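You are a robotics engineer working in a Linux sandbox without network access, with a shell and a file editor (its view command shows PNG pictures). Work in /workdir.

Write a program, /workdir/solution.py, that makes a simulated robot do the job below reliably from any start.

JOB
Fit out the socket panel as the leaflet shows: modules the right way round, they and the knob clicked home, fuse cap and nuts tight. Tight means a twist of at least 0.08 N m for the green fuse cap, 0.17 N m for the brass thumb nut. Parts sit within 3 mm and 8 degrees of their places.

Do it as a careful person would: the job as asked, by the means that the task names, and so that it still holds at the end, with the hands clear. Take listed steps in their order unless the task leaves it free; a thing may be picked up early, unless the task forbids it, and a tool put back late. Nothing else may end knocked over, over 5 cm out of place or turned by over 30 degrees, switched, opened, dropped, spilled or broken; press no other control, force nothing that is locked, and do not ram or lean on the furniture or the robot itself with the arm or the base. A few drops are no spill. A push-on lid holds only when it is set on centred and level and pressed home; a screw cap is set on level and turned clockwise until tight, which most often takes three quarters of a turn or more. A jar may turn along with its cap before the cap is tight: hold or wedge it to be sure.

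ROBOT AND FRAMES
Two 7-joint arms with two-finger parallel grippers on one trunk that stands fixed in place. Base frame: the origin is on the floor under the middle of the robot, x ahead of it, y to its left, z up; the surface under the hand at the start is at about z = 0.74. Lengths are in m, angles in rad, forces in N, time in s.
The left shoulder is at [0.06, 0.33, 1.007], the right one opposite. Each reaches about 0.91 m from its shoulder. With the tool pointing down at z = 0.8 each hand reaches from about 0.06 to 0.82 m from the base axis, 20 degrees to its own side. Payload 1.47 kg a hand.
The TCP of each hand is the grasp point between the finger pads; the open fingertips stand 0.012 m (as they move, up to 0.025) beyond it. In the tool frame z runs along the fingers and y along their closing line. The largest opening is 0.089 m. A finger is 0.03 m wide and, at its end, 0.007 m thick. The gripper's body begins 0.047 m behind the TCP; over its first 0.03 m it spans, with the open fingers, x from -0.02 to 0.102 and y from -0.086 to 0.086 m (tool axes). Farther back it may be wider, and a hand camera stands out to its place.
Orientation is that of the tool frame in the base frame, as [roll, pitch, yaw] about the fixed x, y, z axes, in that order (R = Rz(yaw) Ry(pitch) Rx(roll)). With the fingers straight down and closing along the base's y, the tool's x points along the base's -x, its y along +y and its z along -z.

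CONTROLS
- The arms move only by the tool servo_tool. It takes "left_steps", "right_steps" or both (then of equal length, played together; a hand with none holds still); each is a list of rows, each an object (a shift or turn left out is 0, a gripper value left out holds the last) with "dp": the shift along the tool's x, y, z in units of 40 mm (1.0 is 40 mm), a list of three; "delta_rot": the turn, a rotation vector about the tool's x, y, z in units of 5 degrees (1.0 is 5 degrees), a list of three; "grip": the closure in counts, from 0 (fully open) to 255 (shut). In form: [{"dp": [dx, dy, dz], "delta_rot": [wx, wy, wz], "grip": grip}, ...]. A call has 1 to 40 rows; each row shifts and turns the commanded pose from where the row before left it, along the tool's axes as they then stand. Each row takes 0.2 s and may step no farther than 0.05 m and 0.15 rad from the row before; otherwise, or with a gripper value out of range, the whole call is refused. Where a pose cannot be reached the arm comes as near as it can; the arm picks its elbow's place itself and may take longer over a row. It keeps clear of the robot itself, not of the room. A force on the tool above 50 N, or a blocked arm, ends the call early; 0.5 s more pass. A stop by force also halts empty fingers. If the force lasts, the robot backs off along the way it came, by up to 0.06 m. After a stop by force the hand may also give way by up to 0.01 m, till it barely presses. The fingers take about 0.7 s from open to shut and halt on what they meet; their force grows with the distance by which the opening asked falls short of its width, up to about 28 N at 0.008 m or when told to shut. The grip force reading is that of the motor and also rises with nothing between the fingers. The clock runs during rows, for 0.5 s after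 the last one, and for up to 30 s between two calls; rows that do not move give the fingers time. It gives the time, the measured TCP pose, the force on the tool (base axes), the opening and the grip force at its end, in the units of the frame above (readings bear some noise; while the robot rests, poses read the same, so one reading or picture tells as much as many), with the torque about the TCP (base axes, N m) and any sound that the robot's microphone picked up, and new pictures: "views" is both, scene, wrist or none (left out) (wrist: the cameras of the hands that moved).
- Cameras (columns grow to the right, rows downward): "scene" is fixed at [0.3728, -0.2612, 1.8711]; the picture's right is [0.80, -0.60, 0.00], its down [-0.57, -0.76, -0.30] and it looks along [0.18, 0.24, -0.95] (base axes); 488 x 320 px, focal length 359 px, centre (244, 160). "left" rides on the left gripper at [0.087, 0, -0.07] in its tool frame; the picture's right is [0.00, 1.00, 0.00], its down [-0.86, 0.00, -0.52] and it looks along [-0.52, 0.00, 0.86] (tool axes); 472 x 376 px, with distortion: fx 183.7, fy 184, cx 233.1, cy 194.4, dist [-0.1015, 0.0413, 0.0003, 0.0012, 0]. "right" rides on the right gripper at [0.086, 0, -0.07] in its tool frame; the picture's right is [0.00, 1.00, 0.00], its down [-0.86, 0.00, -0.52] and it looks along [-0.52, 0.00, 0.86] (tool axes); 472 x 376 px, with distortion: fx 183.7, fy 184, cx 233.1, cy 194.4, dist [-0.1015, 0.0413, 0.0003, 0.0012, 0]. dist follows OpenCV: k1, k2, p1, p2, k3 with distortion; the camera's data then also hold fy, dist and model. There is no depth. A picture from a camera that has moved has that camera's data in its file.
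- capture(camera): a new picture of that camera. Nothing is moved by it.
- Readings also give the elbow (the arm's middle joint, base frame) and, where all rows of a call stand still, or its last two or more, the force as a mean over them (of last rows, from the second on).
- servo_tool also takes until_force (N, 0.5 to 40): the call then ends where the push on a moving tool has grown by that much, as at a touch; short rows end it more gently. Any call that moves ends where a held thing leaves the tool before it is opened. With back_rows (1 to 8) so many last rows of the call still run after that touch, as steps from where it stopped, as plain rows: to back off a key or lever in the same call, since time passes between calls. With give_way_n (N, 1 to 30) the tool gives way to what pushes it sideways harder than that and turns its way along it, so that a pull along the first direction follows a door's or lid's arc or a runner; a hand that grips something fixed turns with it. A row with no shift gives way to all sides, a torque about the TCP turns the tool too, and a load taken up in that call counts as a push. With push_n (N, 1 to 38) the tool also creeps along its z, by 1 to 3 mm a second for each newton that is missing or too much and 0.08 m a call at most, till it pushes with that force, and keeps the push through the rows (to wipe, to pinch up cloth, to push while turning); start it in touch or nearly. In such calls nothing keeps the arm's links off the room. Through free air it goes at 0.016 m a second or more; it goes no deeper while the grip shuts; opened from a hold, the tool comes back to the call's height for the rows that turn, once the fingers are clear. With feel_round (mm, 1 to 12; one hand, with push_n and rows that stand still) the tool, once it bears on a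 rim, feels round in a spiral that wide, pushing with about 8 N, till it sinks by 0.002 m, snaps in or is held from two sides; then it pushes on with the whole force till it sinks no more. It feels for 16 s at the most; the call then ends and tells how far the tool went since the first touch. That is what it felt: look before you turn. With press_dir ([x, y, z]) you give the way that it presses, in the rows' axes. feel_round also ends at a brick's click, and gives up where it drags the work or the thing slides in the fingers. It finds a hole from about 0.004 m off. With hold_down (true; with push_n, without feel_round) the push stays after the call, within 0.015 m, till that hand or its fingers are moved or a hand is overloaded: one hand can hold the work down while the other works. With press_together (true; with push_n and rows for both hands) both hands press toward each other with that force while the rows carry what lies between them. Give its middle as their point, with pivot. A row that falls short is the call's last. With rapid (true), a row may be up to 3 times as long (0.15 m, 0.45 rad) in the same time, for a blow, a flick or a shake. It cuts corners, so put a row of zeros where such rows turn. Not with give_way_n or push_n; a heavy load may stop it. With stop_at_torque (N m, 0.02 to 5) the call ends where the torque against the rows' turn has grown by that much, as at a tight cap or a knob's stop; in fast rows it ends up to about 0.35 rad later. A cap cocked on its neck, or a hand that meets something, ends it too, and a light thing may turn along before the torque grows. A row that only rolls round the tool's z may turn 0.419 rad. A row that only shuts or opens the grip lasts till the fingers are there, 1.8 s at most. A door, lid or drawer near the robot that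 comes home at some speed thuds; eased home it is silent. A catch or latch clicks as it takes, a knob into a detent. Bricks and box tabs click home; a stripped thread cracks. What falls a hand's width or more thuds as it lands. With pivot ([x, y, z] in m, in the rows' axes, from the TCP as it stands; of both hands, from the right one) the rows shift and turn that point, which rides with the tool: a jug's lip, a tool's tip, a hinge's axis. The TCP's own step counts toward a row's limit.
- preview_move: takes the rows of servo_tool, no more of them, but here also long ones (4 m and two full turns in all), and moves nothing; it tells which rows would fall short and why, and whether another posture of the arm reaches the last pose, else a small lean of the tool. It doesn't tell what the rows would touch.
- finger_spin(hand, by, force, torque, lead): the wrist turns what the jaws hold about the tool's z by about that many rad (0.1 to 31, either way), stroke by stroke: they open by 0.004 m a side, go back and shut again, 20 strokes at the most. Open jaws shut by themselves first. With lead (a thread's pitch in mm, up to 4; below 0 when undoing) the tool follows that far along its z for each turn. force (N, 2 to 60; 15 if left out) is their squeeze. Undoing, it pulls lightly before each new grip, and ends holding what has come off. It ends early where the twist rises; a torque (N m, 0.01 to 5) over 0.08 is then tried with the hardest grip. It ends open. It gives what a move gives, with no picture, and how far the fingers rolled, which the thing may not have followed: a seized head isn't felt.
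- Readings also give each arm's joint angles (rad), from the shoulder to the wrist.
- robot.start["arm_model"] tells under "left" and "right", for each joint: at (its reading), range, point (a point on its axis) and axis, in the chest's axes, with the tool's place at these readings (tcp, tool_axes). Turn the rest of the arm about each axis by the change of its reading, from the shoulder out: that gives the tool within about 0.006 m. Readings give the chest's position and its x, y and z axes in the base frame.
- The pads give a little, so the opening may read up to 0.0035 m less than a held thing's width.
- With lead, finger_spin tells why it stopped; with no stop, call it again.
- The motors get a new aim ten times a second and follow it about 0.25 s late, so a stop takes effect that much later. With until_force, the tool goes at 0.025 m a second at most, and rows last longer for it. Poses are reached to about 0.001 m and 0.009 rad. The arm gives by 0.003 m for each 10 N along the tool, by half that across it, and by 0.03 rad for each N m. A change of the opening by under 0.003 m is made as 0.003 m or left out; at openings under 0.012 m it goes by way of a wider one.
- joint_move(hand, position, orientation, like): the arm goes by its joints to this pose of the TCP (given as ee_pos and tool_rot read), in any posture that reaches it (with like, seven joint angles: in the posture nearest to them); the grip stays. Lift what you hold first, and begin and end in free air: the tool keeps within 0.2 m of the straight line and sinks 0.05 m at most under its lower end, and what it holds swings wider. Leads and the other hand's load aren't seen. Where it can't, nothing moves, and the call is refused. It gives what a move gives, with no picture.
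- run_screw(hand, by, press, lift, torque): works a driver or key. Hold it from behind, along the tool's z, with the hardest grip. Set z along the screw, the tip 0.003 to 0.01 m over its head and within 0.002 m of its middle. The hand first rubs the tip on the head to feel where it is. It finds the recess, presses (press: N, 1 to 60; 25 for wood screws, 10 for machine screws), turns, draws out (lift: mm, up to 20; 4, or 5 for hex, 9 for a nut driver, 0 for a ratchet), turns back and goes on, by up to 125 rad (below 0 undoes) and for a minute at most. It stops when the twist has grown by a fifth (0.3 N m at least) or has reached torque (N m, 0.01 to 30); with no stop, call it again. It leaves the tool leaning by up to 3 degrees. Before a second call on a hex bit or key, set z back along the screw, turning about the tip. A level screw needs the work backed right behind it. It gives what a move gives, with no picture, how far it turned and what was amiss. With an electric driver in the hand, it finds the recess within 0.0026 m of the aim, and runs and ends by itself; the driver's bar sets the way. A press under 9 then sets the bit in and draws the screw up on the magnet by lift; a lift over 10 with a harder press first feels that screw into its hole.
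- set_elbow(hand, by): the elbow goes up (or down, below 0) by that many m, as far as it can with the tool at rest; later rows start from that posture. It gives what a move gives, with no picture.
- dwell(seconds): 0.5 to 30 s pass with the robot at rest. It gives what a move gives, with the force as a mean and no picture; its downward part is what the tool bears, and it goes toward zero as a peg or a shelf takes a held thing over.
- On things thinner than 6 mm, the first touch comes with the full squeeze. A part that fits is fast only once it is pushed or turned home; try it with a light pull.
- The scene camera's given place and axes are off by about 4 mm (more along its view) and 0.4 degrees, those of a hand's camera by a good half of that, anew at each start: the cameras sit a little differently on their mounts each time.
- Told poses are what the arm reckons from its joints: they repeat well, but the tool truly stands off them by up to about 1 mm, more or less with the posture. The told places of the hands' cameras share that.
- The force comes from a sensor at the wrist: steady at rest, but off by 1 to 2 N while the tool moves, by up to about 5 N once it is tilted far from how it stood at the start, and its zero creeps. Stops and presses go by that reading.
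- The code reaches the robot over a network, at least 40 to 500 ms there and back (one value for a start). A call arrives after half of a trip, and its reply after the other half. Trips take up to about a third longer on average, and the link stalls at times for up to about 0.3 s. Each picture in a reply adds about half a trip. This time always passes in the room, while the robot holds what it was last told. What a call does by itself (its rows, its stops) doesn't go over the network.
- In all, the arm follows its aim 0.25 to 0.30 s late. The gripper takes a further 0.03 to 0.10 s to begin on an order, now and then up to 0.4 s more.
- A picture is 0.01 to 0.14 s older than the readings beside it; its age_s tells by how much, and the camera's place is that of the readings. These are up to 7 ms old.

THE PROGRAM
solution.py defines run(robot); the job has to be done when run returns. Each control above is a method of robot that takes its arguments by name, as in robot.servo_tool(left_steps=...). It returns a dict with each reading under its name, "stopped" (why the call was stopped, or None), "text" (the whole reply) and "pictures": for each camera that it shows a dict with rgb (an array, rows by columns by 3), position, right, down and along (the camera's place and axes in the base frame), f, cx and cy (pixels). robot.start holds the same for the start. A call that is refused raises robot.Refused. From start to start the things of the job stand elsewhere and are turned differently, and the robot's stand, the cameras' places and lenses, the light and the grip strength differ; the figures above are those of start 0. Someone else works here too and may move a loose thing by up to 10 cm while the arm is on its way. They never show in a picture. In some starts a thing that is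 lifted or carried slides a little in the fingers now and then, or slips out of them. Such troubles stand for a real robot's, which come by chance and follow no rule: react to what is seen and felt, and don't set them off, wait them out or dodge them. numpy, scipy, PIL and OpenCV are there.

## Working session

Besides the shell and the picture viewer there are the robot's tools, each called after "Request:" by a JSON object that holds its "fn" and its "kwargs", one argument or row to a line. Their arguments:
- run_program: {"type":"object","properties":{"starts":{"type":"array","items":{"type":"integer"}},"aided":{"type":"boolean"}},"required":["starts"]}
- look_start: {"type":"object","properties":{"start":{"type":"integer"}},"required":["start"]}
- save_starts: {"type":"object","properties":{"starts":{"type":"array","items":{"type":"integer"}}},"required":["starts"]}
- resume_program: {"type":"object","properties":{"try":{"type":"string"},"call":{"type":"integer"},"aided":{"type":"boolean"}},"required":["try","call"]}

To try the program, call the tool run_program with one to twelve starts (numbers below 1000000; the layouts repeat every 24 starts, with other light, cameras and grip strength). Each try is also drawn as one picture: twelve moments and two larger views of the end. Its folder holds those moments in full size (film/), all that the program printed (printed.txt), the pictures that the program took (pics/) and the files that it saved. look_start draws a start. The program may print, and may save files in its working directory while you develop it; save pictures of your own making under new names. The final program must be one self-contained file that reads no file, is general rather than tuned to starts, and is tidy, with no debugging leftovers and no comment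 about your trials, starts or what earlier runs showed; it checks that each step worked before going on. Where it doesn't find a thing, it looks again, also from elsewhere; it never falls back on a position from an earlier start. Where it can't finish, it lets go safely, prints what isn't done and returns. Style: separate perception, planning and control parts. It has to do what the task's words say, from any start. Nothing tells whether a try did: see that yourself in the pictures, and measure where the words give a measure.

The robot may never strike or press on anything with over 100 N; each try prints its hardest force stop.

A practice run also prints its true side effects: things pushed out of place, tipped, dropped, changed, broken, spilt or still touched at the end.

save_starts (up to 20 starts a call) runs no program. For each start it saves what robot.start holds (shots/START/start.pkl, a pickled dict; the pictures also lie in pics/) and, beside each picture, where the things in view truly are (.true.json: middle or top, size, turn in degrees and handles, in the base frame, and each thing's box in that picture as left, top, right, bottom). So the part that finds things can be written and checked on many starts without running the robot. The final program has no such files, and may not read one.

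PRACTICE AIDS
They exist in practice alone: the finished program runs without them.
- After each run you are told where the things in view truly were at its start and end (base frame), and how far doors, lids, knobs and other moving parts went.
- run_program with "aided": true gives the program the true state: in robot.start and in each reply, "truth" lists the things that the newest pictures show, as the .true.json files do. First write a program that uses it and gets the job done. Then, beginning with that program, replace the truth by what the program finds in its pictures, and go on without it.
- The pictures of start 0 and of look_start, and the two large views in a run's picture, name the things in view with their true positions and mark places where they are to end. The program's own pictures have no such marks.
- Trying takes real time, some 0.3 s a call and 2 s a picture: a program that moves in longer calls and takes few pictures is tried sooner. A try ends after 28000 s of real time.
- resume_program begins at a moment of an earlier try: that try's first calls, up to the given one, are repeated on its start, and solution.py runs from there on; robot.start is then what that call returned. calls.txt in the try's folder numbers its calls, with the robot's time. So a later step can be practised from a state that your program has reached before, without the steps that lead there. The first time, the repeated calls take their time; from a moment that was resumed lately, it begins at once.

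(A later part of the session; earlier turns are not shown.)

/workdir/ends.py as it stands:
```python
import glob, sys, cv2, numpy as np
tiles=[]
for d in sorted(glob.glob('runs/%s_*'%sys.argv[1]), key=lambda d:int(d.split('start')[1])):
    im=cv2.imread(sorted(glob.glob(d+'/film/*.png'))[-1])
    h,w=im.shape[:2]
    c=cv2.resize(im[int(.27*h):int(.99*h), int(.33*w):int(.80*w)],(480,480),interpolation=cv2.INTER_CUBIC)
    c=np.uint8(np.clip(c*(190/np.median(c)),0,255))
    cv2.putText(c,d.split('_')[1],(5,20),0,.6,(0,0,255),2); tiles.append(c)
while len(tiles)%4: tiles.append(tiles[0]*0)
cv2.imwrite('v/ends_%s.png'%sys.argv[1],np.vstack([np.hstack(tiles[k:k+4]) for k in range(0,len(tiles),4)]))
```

View /workdir/v/s83.png

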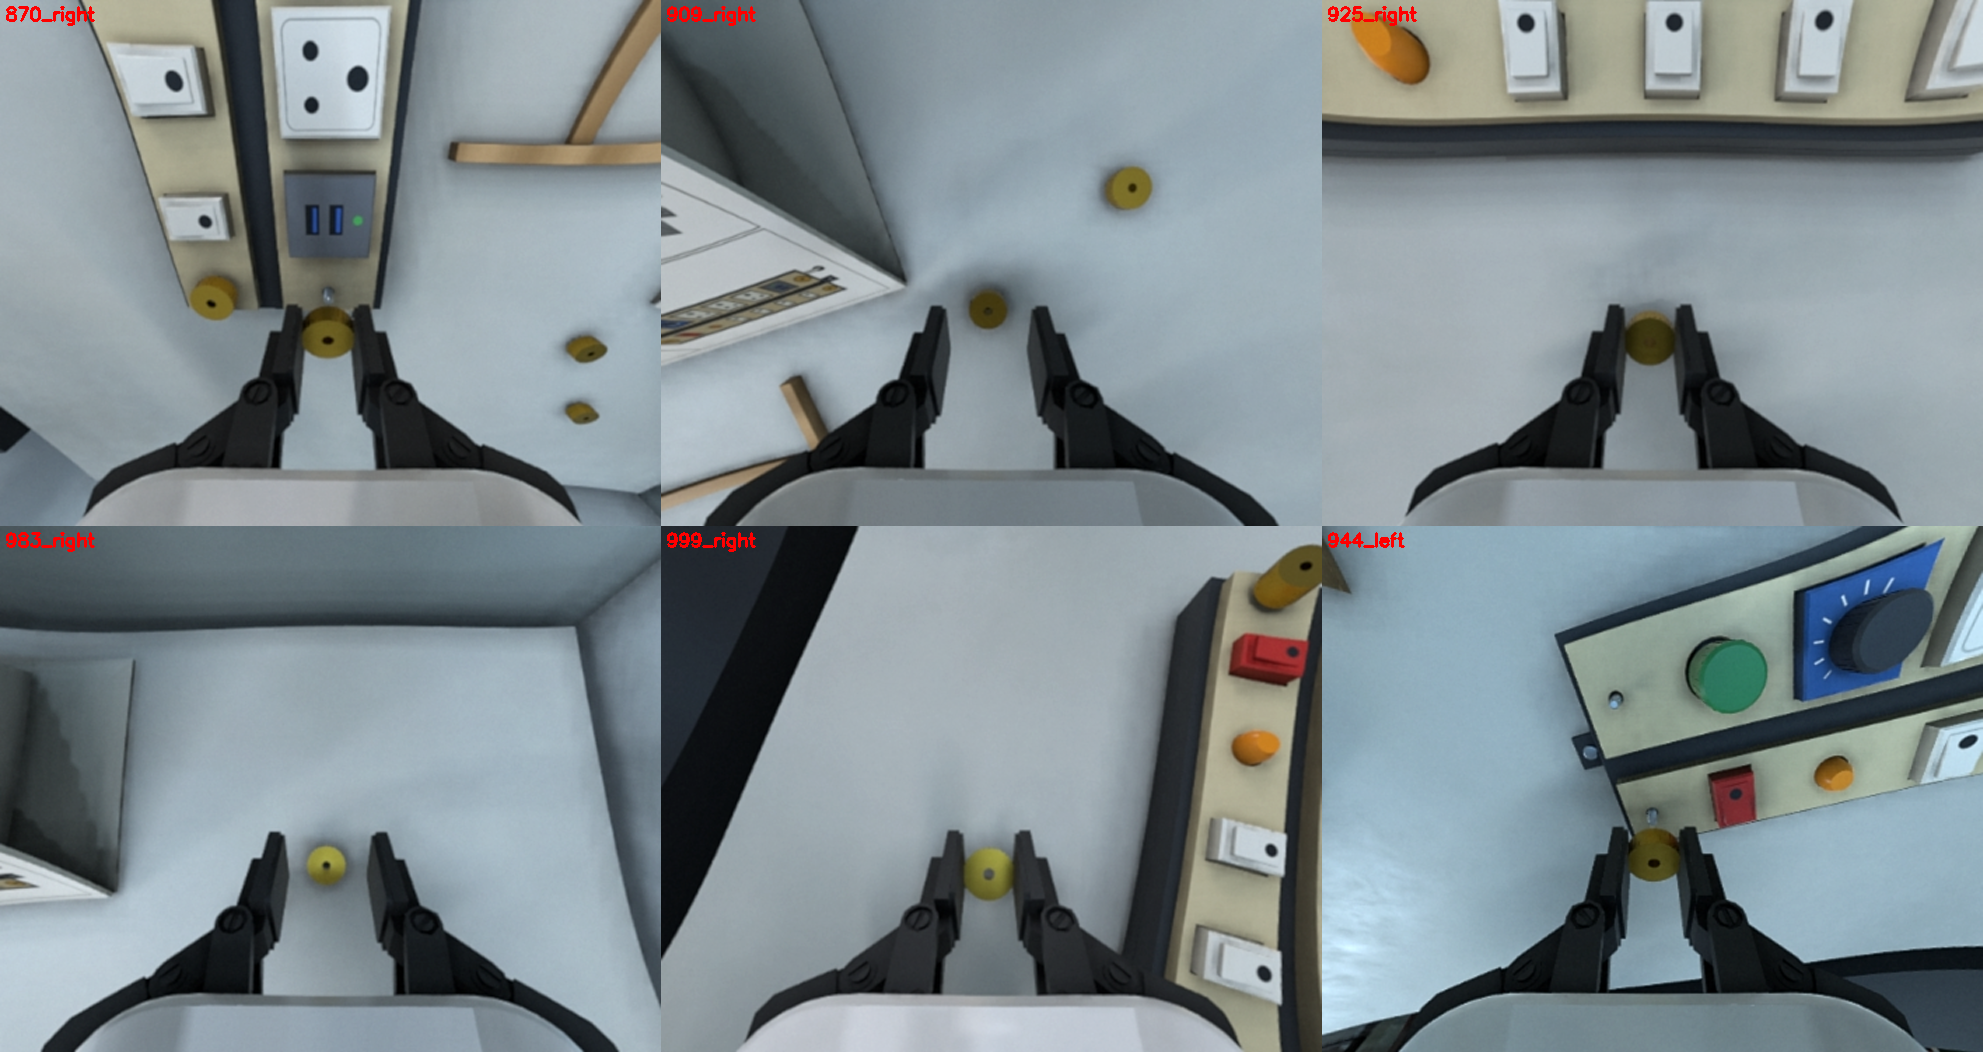

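Request:
{"fn": "run_program", "kwargs": {
  "starts": [88,89,90,91,92,93,94,95]
}}

```text
start 88: the program ran to its end; ended at 1577 s after 847 calls; force stops 0; side effects: none; picture: runs/035_start88/film.png
truly, at the start (base frame, m): white cartridge fuse middle [0.738, 0.206, 0.76], turned 80.0 degrees; narrow cover plate middle [0.695, -0.043, 0.756], turned -92.0 degrees; wide cover plate middle [0.775, -0.045, 0.756], turned -92.0 degrees; white socket module middle [0.465, -0.406, 0.756], turned -88.0 degrees; white socket module middle [0.42, -0.336, 0.756], turned -89.0 degrees; white socket module middle [0.537, -0.377, 0.756], turned -80.0 degrees; grey charger module middle [0.612, -0.45, 0.756], turned 108.0 degrees; blue timer module middle [0.677, -0.289, 0.761], turned -99.0 degrees; white switch module middle [0.397, 0.169, 0.757], turned -113.0 degrees; white switch module middle [0.521, 0.337, 0.751], turned -71.0 degrees; white switch module middle [0.487, 0.184, 0.751], turned 24.0 degrees; white switch module middle [0.525, 0.248, 0.757], turned -89.0 degrees; red switch module middle [0.673, 0.21, 0.757], turned -72.0 degrees; amber pilot light middle [0.874, 0.296, 0.749], turned -54.0 degrees; black timer knob middle [0.593, -0.537, 0.748], turned -110.0 degrees; green fuse cap middle [0.736, 0.301, 0.754], turned 72.0 degrees
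truly, at the end (base frame, m): narrow cover plate middle [0.529, -0.08, 0.774], turned -90.0 degrees; wide cover plate middle [0.596, -0.079, 0.774], turned -90.0 degrees; white socket module middle [0.596, -0.165, 0.77], turned -90.0 degrees; white socket module middle [0.596, -0.051, 0.77], turned -90.0 degrees; white socket module middle [0.596, -0.108, 0.77], turned -90.0 degrees; grey charger module middle [0.596, -0.222, 0.77], turned -90.0 degrees; blue timer module middle [0.596, 0.006, 0.775], turned -90.0 degrees; white switch module middle [0.529, -0.222, 0.771], turned -90.0 degrees; white switch module middle [0.529, -0.051, 0.771], turned -90.0 degrees; white switch module middle [0.529, -0.165, 0.771], turned -90.0 degrees; white switch module middle [0.529, -0.108, 0.771], turned -90.0 degrees; red switch module middle [0.529, 0.063, 0.771], turned -90.0 degrees; amber pilot light middle [0.529, 0.006, 0.771], turned -52.0 degrees; black timer knob middle [0.595, 0.006, 0.796], turned -69.0 degrees; green fuse cap middle [0.596, 0.063, 0.793], turned 51.0 degrees; brass thumb nut middle [0.529, -0.27, 0.784], turned 95.0 degrees
Trying again: the right arm was stopped (right hand): the held thing left the tool.
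Trying again: the right arm was stopped (right hand): the held thing left the tool.
Trying again: the right arm was stopped (right hand): the held thing left the tool.
The panel is fitted out.

start 89: the program ran to its end; ended at 1417 s after 782 calls; force stops 0; side effects: none; picture: runs/035_start89/film.png
truly, at the start (base frame, m): white cartridge fuse middle [0.782, 0.292, 0.76], turned 60.0 degrees; narrow cover plate middle [0.7, 0.02, 0.756], turned -90.0 degrees; wide cover plate middle [0.78, 0.02, 0.756], turned -90.0 degrees; white socket module middle [0.499, -0.269, 0.756], turned -75.0 degrees; white socket module middle [0.441, -0.334, 0.756], turned -86.0 degrees; white socket module middle [0.606, -0.31, 0.756], turned -86.0 degrees; grey charger module middle [0.557, -0.412, 0.756], turned 159.0 degrees; blue timer module middle [0.682, -0.311, 0.761], turned -69.0 degrees; white switch module middle [0.441, 0.205, 0.757], turned -121.0 degrees; white switch module middle [0.365, 0.38, 0.751], turned 60.0 degrees; white switch module middle [0.472, 0.324, 0.757], turned -107.0 degrees; white switch module middle [0.584, 0.314, 0.757], turned -67.0 degrees; red switch module middle [0.666, 0.303, 0.751], turned 66.0 degrees; amber pilot light middle [0.82, 0.403, 0.749], turned -169.0 degrees; black timer knob middle [0.704, -0.403, 0.748], turned -8.0 degrees; green fuse cap middle [0.76, 0.408, 0.754], turned 83.0 degrees
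truly, at the end (base frame, m): narrow cover plate middle [0.529, 0.02, 0.774], turned -90.0 degrees; wide cover plate middle [0.596, 0.02, 0.774], turned -90.0 degrees; white socket module middle [0.596, 0.049, 0.77], turned -90.0 degrees; white socket module middle [0.596, -0.008, 0.77], turned -90.0 degrees; white socket module middle [0.596, -0.065, 0.77], turned -90.0 degrees; grey charger module middle [0.596, -0.122, 0.77], turned -90.0 degrees; blue timer module middle [0.596, 0.106, 0.775], turned -90.0 degrees; white switch module middle [0.529, -0.122, 0.771], turned -90.0 degrees; white switch module middle [0.529, 0.049, 0.771], turned -90.0 degrees; white switch module middle [0.529, -0.065, 0.771], turned -90.0 degrees; white switch module middle [0.529, -0.008, 0.771], turned -90.0 degrees; red switch module middle [0.529, 0.163, 0.771], turned -90.0 degrees; amber pilot light middle [0.529, 0.106, 0.771], turned 80.0 degrees; black timer knob middle [0.596, 0.106, 0.795], turned 54.0 degrees; green fuse cap middle [0.596, 0.163, 0.793], turned 73.0 degrees; brass thumb nut middle [0.529, -0.17, 0.784], turned 82.0 degrees
Trying again: the right arm was stopped (right hand): the held thing left the tool.
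The panel is fitted out.

start 90: the program ran to its end; ended at 1862 s after 934 calls; force stops 1, the hardest at 62 N; side effects: none; picture: runs/035_start90/film.png
truly, at the start (base frame, m): narrow cover plate middle [0.692, -0.003, 0.756], turned -89.0 degrees; wide cover plate middle [0.772, -0.001, 0.756], turned -89.0 degrees; white socket module middle [0.512, -0.261, 0.756], turned -75.0 degrees; white socket module middle [0.55, -0.332, 0.756], turned -90.0 degrees; white socket module middle [0.632, -0.276, 0.756], turned -109.0 degrees; grey charger module middle [0.584, -0.42, 0.756], turned 6.0 degrees; blue timer module middle [0.701, -0.308, 0.761], turned -72.0 degrees; white switch module middle [0.524, 0.281, 0.757], turned -114.0 degrees; white switch module middle [0.45, 0.311, 0.757], turned -84.0 degrees; white switch module middle [0.586, 0.276, 0.757], turned -109.0 degrees; white switch module middle [0.574, 0.37, 0.757], turned -104.0 degrees; red switch module middle [0.646, 0.304, 0.751], turned -36.0 degrees; amber pilot light middle [0.809, 0.3, 0.749], turned -80.0 degrees; black timer knob middle [0.728, -0.422, 0.748], turned -100.0 degrees; green fuse cap middle [0.655, 0.461, 0.754], turned 7.0 degrees; brass thumb nut middle [0.792, -0.243, 0.746], turned 86.0 degrees
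truly, at the end (base frame, m): narrow cover plate middle [0.529, 0.02, 0.774], turned -90.0 degrees; wide cover plate middle [0.596, 0.02, 0.774], turned -90.0 degrees; white socket module middle [0.596, 0.049, 0.77], turned -90.0 degrees; white socket module middle [0.596, -0.065, 0.77], turned -89.0 degrees; white socket module middle [0.596, -0.008, 0.77], turned -90.0 degrees; grey charger module middle [0.596, -0.122, 0.77], turned -90.0 degrees; blue timer module middle [0.596, 0.106, 0.775], turned -90.0 degrees; white switch module middle [0.529, -0.122, 0.771], turned -90.0 degrees; white switch module middle [0.529, -0.065, 0.771], turned -90.0 degrees; white switch module middle [0.529, -0.008, 0.771], turned -89.0 degrees; white switch module middle [0.529, 0.049, 0.771], turned -91.0 degrees; red switch module middle [0.529, 0.163, 0.771], turned -89.0 degrees; amber pilot light middle [0.529, 0.106, 0.77], turned 105.0 degrees; black timer knob middle [0.596, 0.106, 0.795], turned -57.0 degrees; green fuse cap middle [0.596, 0.163, 0.793], turned 179.0 degrees; brass thumb nut middle [0.529, -0.17, 0.784], turned -138.0 degrees
Trying again: the right arm was stopped (right hand): the held thing left the tool.
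Trying again: the left arm was stopped (left hand): the held thing left the tool.
Trying again: the right arm was stopped (right hand): the held thing left the tool.
Trying again: the right arm was stopped (right hand): the held thing left the tool.
Trying again: the right arm was stopped (right hand): the held thing left the tool.
Trying again: the thumb nut at 190 mm in the wide row is gone.
The panel is fitted out.

start 91: the program ran to its end; ended at 7 s after 3 calls; force stops 0; side effects: none; picture: runs/035_start91/film.png
truly, at the start (base frame, m): white cartridge fuse middle [0.783, 0.287, 0.76], turned 94.0 degrees; narrow cover plate middle [0.721, 0.039, 0.756], turned -90.0 degrees; wide cover plate middle [0.801, 0.039, 0.756], turned -90.0 degrees; white socket module middle [0.445, -0.224, 0.756], turned -97.0 degrees; white socket module middle [0.437, -0.345, 0.756], turned -113.0 degrees; white socket module middle [0.564, -0.274, 0.756], turned -56.0 degrees; grey charger module middle [0.52, -0.445, 0.756], turned 39.0 degrees; blue timer module middle [0.675, -0.227, 0.761], turned -43.0 degrees; white switch module middle [0.514, 0.322, 0.757], turned -76.0 degrees; white switch module middle [0.425, 0.317, 0.751], turned 0.0 degrees; white switch module middle [0.573, 0.306, 0.757], turned -113.0 degrees; white switch module middle [0.569, 0.402, 0.757], turned -115.0 degrees; red switch module middle [0.711, 0.291, 0.757], turned -74.0 degrees; amber pilot light middle [0.641, 0.291, 0.749], turned -147.0 degrees; black timer knob middle [0.682, -0.302, 0.748], turned -136.0 degrees; green fuse cap middle [0.713, 0.36, 0.754], turned 90.0 degrees
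truly, at the end (base frame, m): white cartridge fuse middle [0.783, 0.287, 0.76], turned 94.0 degrees; narrow cover plate middle [0.721, 0.039, 0.756], turned -90.0 degrees; wide cover plate middle [0.801, 0.039, 0.756], turned -90.0 degrees; white socket module middle [0.445, -0.224, 0.756], turned -97.0 degrees; white socket module middle [0.437, -0.345, 0.756], turned -113.0 degrees; white socket module middle [0.564, -0.274, 0.756], turned -56.0 degrees; grey charger module middle [0.52, -0.445, 0.756], turned 39.0 degrees; blue timer module middle [0.675, -0.227, 0.761], turned -43.0 degrees; white switch module middle [0.514, 0.322, 0.757], turned -76.0 degrees; white switch module middle [0.425, 0.317, 0.751], turned 0.0 degrees; white switch module middle [0.573, 0.306, 0.757], turned -113.0 degrees; white switch module middle [0.569, 0.402, 0.757], turned -115.0 degrees; red switch module middle [0.711, 0.291, 0.757], turned -74.0 degrees; amber pilot light middle [0.641, 0.291, 0.749], turned -147.0 degrees; black timer knob middle [0.682, -0.302, 0.748], turned -136.0 degrees; green fuse cap middle [0.713, 0.36, 0.754], turned 90.0 degrees
Stopping: the right arm was stopped in row 4 (right hand): the arm was blocked (forearm on something outside).
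Not fitted: socket, socket, socket, charger, timer, white switch, white switch, white switch, white switch, pilot light, red switch, timer knob, fuse, fuse cap, narrow plate, wide plate, thumb nut, thumb nut, thumb nut, thumb nut.

start 92: the program ran to its end; ended at 1622 s after 900 calls; force stops 0; side effects: none; picture: runs/035_start92/film.png
truly, at the start (base frame, m): narrow cover plate middle [0.7, 0.07, 0.756], turned -90.0 degrees; wide cover plate middle [0.78, 0.07, 0.756], turned -90.0 degrees; white socket module middle [0.426, -0.103, 0.756], turned -90.0 degrees; white socket module middle [0.566, -0.343, 0.756], turned -111.0 degrees; white socket module middle [0.559, -0.207, 0.756], turned -65.0 degrees; grey charger module middle [0.46, -0.275, 0.756], turned -73.0 degrees; blue timer module middle [0.673, -0.271, 0.761], turned -94.0 degrees; white switch module middle [0.422, 0.275, 0.757], turned -112.0 degrees; white switch module middle [0.519, 0.36, 0.751], turned -24.0 degrees; white switch module middle [0.589, 0.343, 0.757], turned -76.0 degrees; white switch module middle [0.714, 0.332, 0.757], turned -64.0 degrees; red switch module middle [0.655, 0.316, 0.751], turned 78.0 degrees; amber pilot light middle [0.649, 0.477, 0.749], turned 14.0 degrees; black timer knob middle [0.682, -0.393, 0.748], turned 20.0 degrees; green fuse cap middle [0.826, 0.439, 0.754], turned -73.0 degrees; brass thumb nut middle [0.781, -0.176, 0.746], turned -52.0 degrees
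truly, at the end (base frame, m): narrow cover plate middle [0.529, 0.07, 0.774], turned -90.0 degrees; wide cover plate middle [0.596, 0.07, 0.774], turned -90.0 degrees; white socket module middle [0.596, 0.099, 0.77], turned -90.0 degrees; white socket module middle [0.596, -0.015, 0.77], turned -90.0 degrees; white socket module middle [0.596, 0.042, 0.77], turned -90.0 degrees; grey charger module middle [0.596, -0.072, 0.77], turned -90.0 degrees; blue timer module middle [0.596, 0.156, 0.775], turned -90.0 degrees; white switch module middle [0.529, -0.072, 0.771], turned -90.0 degrees; white switch module middle [0.529, -0.015, 0.771], turned -90.0 degrees; white switch module middle [0.529, 0.042, 0.771], turned -90.0 degrees; white switch module middle [0.529, 0.099, 0.771], turned -90.0 degrees; red switch module middle [0.529, 0.213, 0.771], turned -90.0 degrees; amber pilot light middle [0.529, 0.156, 0.771], turned -23.0 degrees; black timer knob middle [0.596, 0.156, 0.795], turned 93.0 degrees; green fuse cap middle [0.596, 0.213, 0.793], turned -38.0 degrees; brass thumb nut middle [0.596, -0.12, 0.784], turned -28.0 degrees
Trying again: the fingers met something on their way to the socket.
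Trying again: the socket is not where it was.
Trying again: the left arm was stopped (left hand): the held thing left the tool.
The panel is fitted out.

start 93: the program ran to its end; ended at 1312 s after 742 calls; force stops 0; side effects: none; picture: runs/035_start93/film.png
truly, at the start (base frame, m): white cartridge fuse middle [0.659, 0.378, 0.76], turned 113.0 degrees; narrow cover plate middle [0.69, 0.013, 0.756], turned -88.0 degrees; wide cover plate middle [0.77, 0.016, 0.756], turned -88.0 degrees; white socket module middle [0.462, -0.259, 0.756], turned -111.0 degrees; white socket module middle [0.415, -0.405, 0.756], turned 1.0 degrees; white socket module middle [0.555, -0.27, 0.756], turned -65.0 degrees; grey charger module middle [0.534, -0.475, 0.756], turned 86.0 degrees; blue timer module middle [0.673, -0.28, 0.761], turned 97.0 degrees; white switch module middle [0.431, 0.217, 0.757], turned -57.0 degrees; white switch module middle [0.522, 0.383, 0.757], turned -101.0 degrees; white switch module middle [0.494, 0.279, 0.757], turned -92.0 degrees; white switch module middle [0.553, 0.33, 0.757], turned -110.0 degrees; red switch module middle [0.656, 0.308, 0.757], turned -87.0 degrees; amber pilot light middle [0.711, 0.274, 0.749], turned -62.0 degrees; black timer knob middle [0.539, -0.423, 0.748], turned 171.0 degrees; green fuse cap middle [0.789, 0.472, 0.754], turned 157.0 degrees
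truly, at the end (base frame, m): narrow cover plate middle [0.529, 0.02, 0.774], turned -90.0 degrees; wide cover plate middle [0.596, 0.02, 0.774], turned -90.0 degrees; white socket module middle [0.596, 0.049, 0.77], turned -90.0 degrees; white socket module middle [0.596, -0.065, 0.77], turned -90.0 degrees; white socket module middle [0.596, -0.008, 0.77], turned -90.0 degrees; grey charger module middle [0.596, -0.122, 0.77], turned -90.0 degrees; blue timer module middle [0.596, 0.106, 0.775], turned -90.0 degrees; white switch module middle [0.529, -0.122, 0.772], turned -90.0 degrees; white switch module middle [0.529, 0.049, 0.771], turned -89.0 degrees; white switch module middle [0.529, -0.065, 0.771], turned -89.0 degrees; white switch module middle [0.529, -0.008, 0.771], turned -90.0 degrees; red switch module middle [0.529, 0.163, 0.771], turned -90.0 degrees; amber pilot light middle [0.529, 0.106, 0.771], turned 92.0 degrees; black timer knob middle [0.596, 0.106, 0.795], turned -127.0 degrees; green fuse cap middle [0.596, 0.163, 0.793], turned 131.0 degrees; brass thumb nut middle [0.529, -0.17, 0.784], turned -25.0 degrees
Trying again: the fingers did not close on the socket as planned.
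The panel is fitted out.

start 94: the program ran to its end; ended at 1455 s after 813 calls; force stops 0; side effects: none; picture: runs/035_start94/film.png
truly, at the start (base frame, m): narrow cover plate middle [0.69, 0.058, 0.756], turned -86.0 degrees; wide cover plate middle [0.77, 0.064, 0.756], turned -86.0 degrees; white socket module middle [0.405, -0.166, 0.756], turned -87.0 degrees; white socket module middle [0.624, -0.294, 0.756], turned -91.0 degrees; white socket module middle [0.496, -0.246, 0.756], turned -71.0 degrees; grey charger module middle [0.604, -0.355, 0.756], turned 11.0 degrees; blue timer module middle [0.674, -0.218, 0.761], turned -102.0 degrees; white switch module middle [0.457, 0.255, 0.757], turned -106.0 degrees; white switch module middle [0.392, 0.375, 0.757], turned -56.0 degrees; white switch module middle [0.508, 0.351, 0.751], turned -167.0 degrees; white switch module middle [0.502, 0.434, 0.757], turned -74.0 degrees; red switch module middle [0.659, 0.337, 0.751], turned 114.0 degrees; amber pilot light middle [0.398, 0.108, 0.749], turned -75.0 degrees; black timer knob middle [0.582, -0.234, 0.748], turned 172.0 degrees; green fuse cap middle [0.718, 0.469, 0.754], turned 88.0 degrees; brass thumb nut middle [0.731, -0.227, 0.746], turned 64.0 degrees
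truly, at the end (base frame, m): narrow cover plate middle [0.529, 0.071, 0.774], turned -90.0 degrees; wide cover plate middle [0.596, 0.07, 0.774], turned -90.0 degrees; white socket module middle [0.596, 0.099, 0.77], turned -90.0 degrees; white socket module middle [0.596, -0.015, 0.77], turned -90.0 degrees; white socket module middle [0.596, 0.042, 0.77], turned -90.0 degrees; grey charger module middle [0.596, -0.072, 0.77], turned -90.0 degrees; blue timer module middle [0.596, 0.156, 0.775], turned -90.0 degrees; white switch module middle [0.529, -0.072, 0.771], turned -90.0 degrees; white switch module middle [0.529, 0.042, 0.771], turned -90.0 degrees; white switch module middle [0.529, -0.015, 0.771], turned -90.0 degrees; white switch module middle [0.529, 0.099, 0.771], turned -90.0 degrees; red switch module middle [0.529, 0.213, 0.771], turned -90.0 degrees; amber pilot light middle [0.529, 0.156, 0.771], turned 106.0 degrees; black timer knob middle [0.596, 0.156, 0.795], turned -125.0 degrees; green fuse cap middle [0.596, 0.213, 0.793], turned 111.0 degrees; brass thumb nut middle [0.529, -0.12, 0.784], turned 60.0 degrees
The panel is fitted out.

start 95: the program ran to its end; ended at 1404 s after 743 calls; force stops 0; side effects: none; picture: runs/035_start95/film.png
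truly, at the start (base frame, m): white cartridge fuse middle [0.648, 0.285, 0.76], turned 77.0 degrees; narrow cover plate middle [0.694, -0.071, 0.756], turned -87.0 degrees; wide cover plate middle [0.774, -0.066, 0.756], turned -87.0 degrees; white socket module middle [0.423, -0.334, 0.756], turned -111.0 degrees; white socket module middle [0.453, -0.412, 0.756], turned 81.0 degrees; white socket module middle [0.532, -0.355, 0.756], turned -116.0 degrees; grey charger module middle [0.609, -0.455, 0.756], turned -87.0 degrees; blue timer module middle [0.68, -0.359, 0.761], turned -16.0 degrees; white switch module middle [0.42, 0.158, 0.757], turned -115.0 degrees; white switch module middle [0.37, 0.235, 0.751], turned 36.0 degrees; white switch module middle [0.507, 0.235, 0.757], turned -69.0 degrees; white switch module middle [0.622, 0.194, 0.757], turned -80.0 degrees; red switch module middle [0.673, 0.169, 0.757], turned -77.0 degrees; amber pilot light middle [0.737, 0.224, 0.749], turned -168.0 degrees; black timer knob middle [0.751, -0.415, 0.748], turned 78.0 degrees; green fuse cap middle [0.754, 0.29, 0.754], turned -141.0 degrees
truly, at the end (base frame, m): narrow cover plate middle [0.529, -0.081, 0.774], turned -90.0 degrees; wide cover plate middle [0.596, -0.08, 0.774], turned -90.0 degrees; white socket module middle [0.596, -0.051, 0.77], turned -90.0 degrees; white socket module middle [0.596, -0.165, 0.77], turned -90.0 degrees; white socket module middle [0.596, -0.108, 0.77], turned -90.0 degrees; grey charger module middle [0.596, -0.222, 0.77], turned -90.0 degrees; blue timer module middle [0.596, 0.006, 0.775], turned -90.0 degrees; white switch module middle [0.529, -0.222, 0.771], turned -90.0 degrees; white switch module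 middle [0.529, -0.165, 0.771], turned -90.0 degrees; white switch module middle [0.529, -0.108, 0.771], turned -90.0 degrees; white switch module middle [0.529, -0.051, 0.771], turned -90.0 degrees; red switch module middle [0.529, 0.063, 0.771], turned -90.0 degrees; amber pilot light middle [0.529, 0.006, 0.771], turned 74.0 degrees; black timer knob middle [0.596, 0.006, 0.795], turned 105.0 degrees; green fuse cap middle [0.596, 0.063, 0.793], turned -165.0 degrees; brass thumb nut middle [0.529, 0.11, 0.784], turned 125.0 degrees
The panel is fitted out.
```

```bash
cd /workdir && md5sum solution.py && python3 ends.py 035 && cat runs/035_start91/calls.txt; ls runs/035_start91/film runs/035_start91/pics; ls runs/035_start90/pics | grep png | tail -22 | tr '\n' ' '
```

```text
c11b21c0506b5da9a61426feaafe717a  solution.py
1 1.2 s servo_tool
2 5.0 s joint_move
3 6.7 s servo_tool
runs/035_start91/film:
00_0s.png
01_0s.png
02_0s.png
03_5s.png
04_5s.png
05_5s.png
06_5s.png
07_5s.png
08_5s.png
09_7s.png
10_7s.png
11_7s.png

runs/035_start91/pics:
000_left.json
000_left.png
000_right.json
000_right.png
000_scene.json
000_scene.png
751_right.png 790_right.png 805_right.png 813_left.png 825_left.png 862_right.png 872_right.png 874_right.png 876_right.png 879_right.png 890_right.png 892_right.png 894_right.png 897_right.png 911_right.png 919_left.png 933_left.png 943_left.png 945_left.png 949_right.png 953_left.png 961_left.png 
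```

View /workdir/runs/035_start91/film.png

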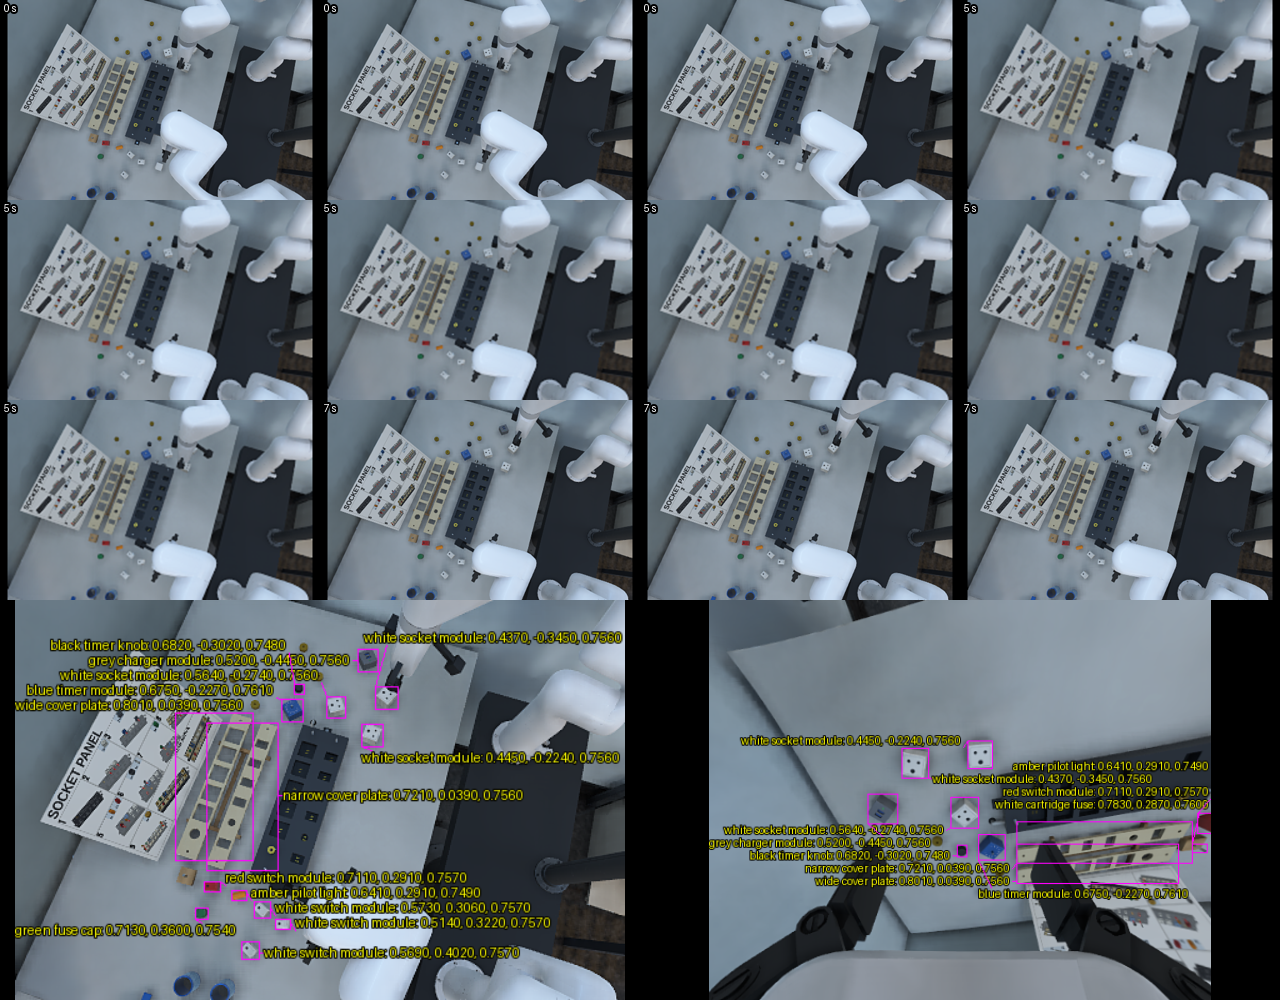

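View /workdir/v/ends_035.png

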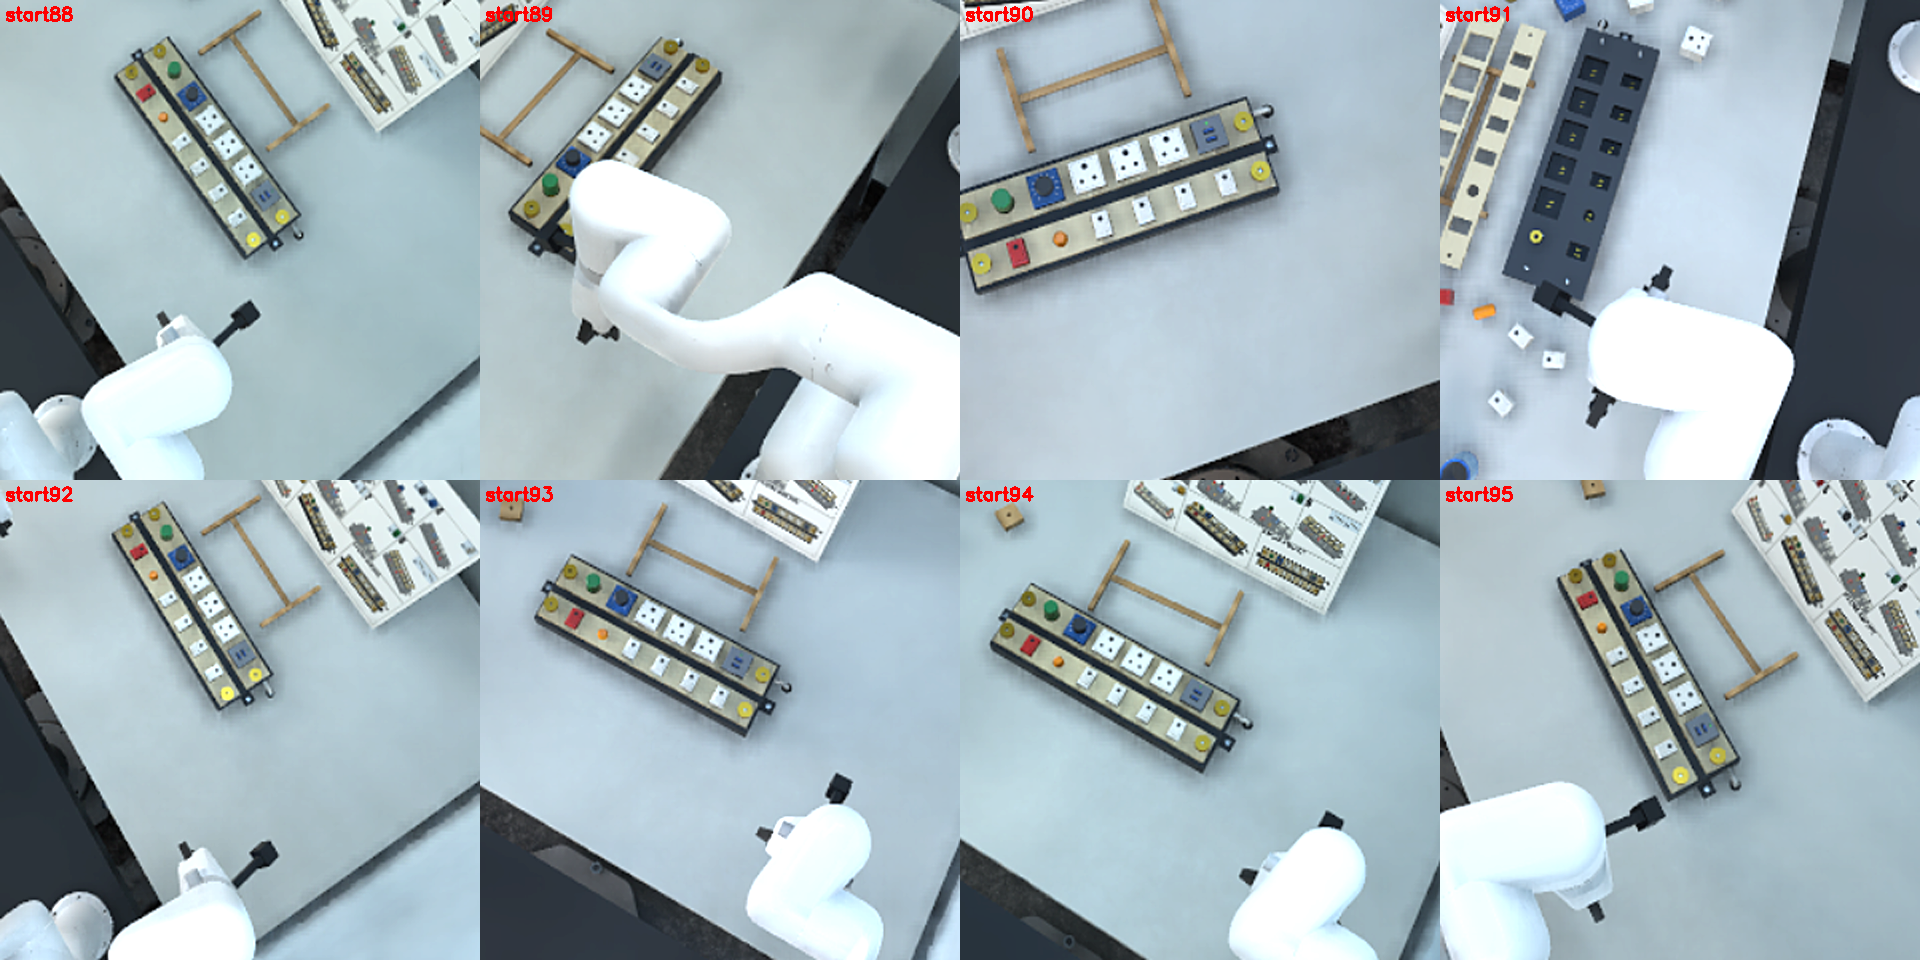

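Request:
{"fn": "save_starts", "kwargs": {
  "starts": [91,43,67,115,139,50,74,98,100,101,102,103,104,105,106,107,108,109,110,111]
}}

```text
shots/91: start.pkl, pics/000_scene.true.json, pics/000_right.true.json, pics/000_left.true.json
shots/43: start.pkl, pics/000_scene.true.json, pics/000_right.true.json, pics/000_left.true.json
shots/67: start.pkl, pics/000_scene.true.json, pics/000_right.true.json, pics/000_left.true.json
shots/115: start.pkl, pics/000_scene.true.json, pics/000_right.true.json, pics/000_left.true.json
shots/139: start.pkl, pics/000_scene.true.json, pics/000_right.true.json, pics/000_left.true.json
shots/50: start.pkl, pics/000_scene.true.json, pics/000_right.true.json, pics/000_left.true.json
shots/74: start.pkl, pics/000_scene.true.json, pics/000_right.true.json, pics/000_left.true.json
shots/98: start.pkl, pics/000_scene.true.json, pics/000_right.true.json, pics/000_left.true.json
shots/100: start.pkl, pics/000_scene.true.json, pics/000_right.true.json, pics/000_left.true.json
shots/101: start.pkl, pics/000_scene.true.json, pics/000_right.true.json, pics/000_left.true.json
shots/102: start.pkl, pics/000_scene.true.json, pics/000_right.true.json, pics/000_left.true.json
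shots/103: start.pkl, pics/000_scene.true.json, pics/000_right.true.json, pics/000_left.true.json
shots/104: start.pkl, pics/000_scene.true.json, pics/000_right.true.json, pics/000_left.true.json
shots/105: start.pkl, pics/000_scene.true.json, pics/000_right.true.json, pics/000_left.true.json
shots/106: start.pkl, pics/000_scene.true.json, pics/000_right.true.json, pics/000_left.true.json
shots/107: start.pkl, pics/000_scene.true.json, pics/000_right.true.json, pics/000_left.true.json
shots/108: start.pkl, pics/000_scene.true.json, pics/000_right.true.json, pics/000_left.true.json
shots/109: start.pkl, pics/000_scene.true.json, pics/000_right.true.json, pics/000_left.true.json
shots/110: start.pkl, pics/000_scene.true.json, pics/000_right.true.json, pics/000_left.true.json
shots/111: start.pkl, pics/000_scene.true.json, pics/000_right.true.json, pics/000_left.true.json
```

```bash
cd /workdir && python3 - <<'EOF'
import cv2, numpy as np
t=[]
for n in ("911_right","919_left","933_left","943_left","945_left","949_right","953_left","961_left"):
    im=cv2.imread(f"runs/035_start90/pics/{n}.png"); im=np.uint8(np.clip(im*(170/np.percentile(im,70)),0,255))
    cv2.putText(im,n,(5,20),0,.6,(0,0,255),2); t.append(im[:330])
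cv2.imwrite("v/s90.png",np.vstack([np.hstack(t[:4]),np.hstack(t[4:])]))
EOF
sed -n 858,934p runs/035_start90/calls.txt | awk '{printf "%s:%s:%s ", $1,$2,substr($4,1,3)}'; echo
```

```text
858:1657.5:cap 859:1658.9:ser 860:1660.5:ser 861:1662.0:ser 862:1663.2:ser 863:1664.4:ser 864:1665.6:joi 865:1666.9:joi 866:1668.1:joi 867:1669.3:joi 868:1670.7:joi 869:1672.2:joi 870:1673.3:joi 871:1674.6:ser 872:1674.8:cap 873:1676.5:ser 874:1678.6:ser 875:1688.5:ser 876:1692.0:ser 877:1694.6:ser 878:1695.9:ser 879:1697.7:ser 880:1699.2:joi 881:1699.5:cap 882:1703.9:joi 883:1704.2:cap 884:1708.0:joi 885:1709.5:ser 886:1712.3:joi 887:1712.6:cap 888:1715.9:joi 889:1717.4:ser 890:1719.7:joi 891:1720.0:cap 892:1721.4:ser 893:1723.0:ser 894:1724.5:ser 895:1725.7:ser 896:1727.1:ser 897:1729.3:joi 898:1730.6:ser 899:1730.9:cap 900:1732.5:ser 901:1734.8:ser 902:1752.3:ser 903:1754.7:ser 904:1757.2:ser 905:1760.2:ser 906:1765.0:ser 907:1768.0:ser 908:1772.1:ser 909:1775.3:ser 910:1779.4:ser 911:1782.6:ser 912:1786.7:ser 913:1789.7:ser 914:1793.8:ser 915:1796.8:ser 916:1800.8:ser 917:1803.9:ser 918:1808.0:ser 919:1811.0:ser 920:1815.5:ser 921:1818.5:ser 922:1822.6:ser 923:1825.7:ser 924:1830.2:ser 925:1833.4:ser 926:1837.4:ser 927:1844.3:ser 928:1848.3:ser 929:1851.9:ser 930:1854.3:ser 931:1856.7:ser 932:1858.0:ser 933:1859.4:ser 934:1862.3:joi 
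```

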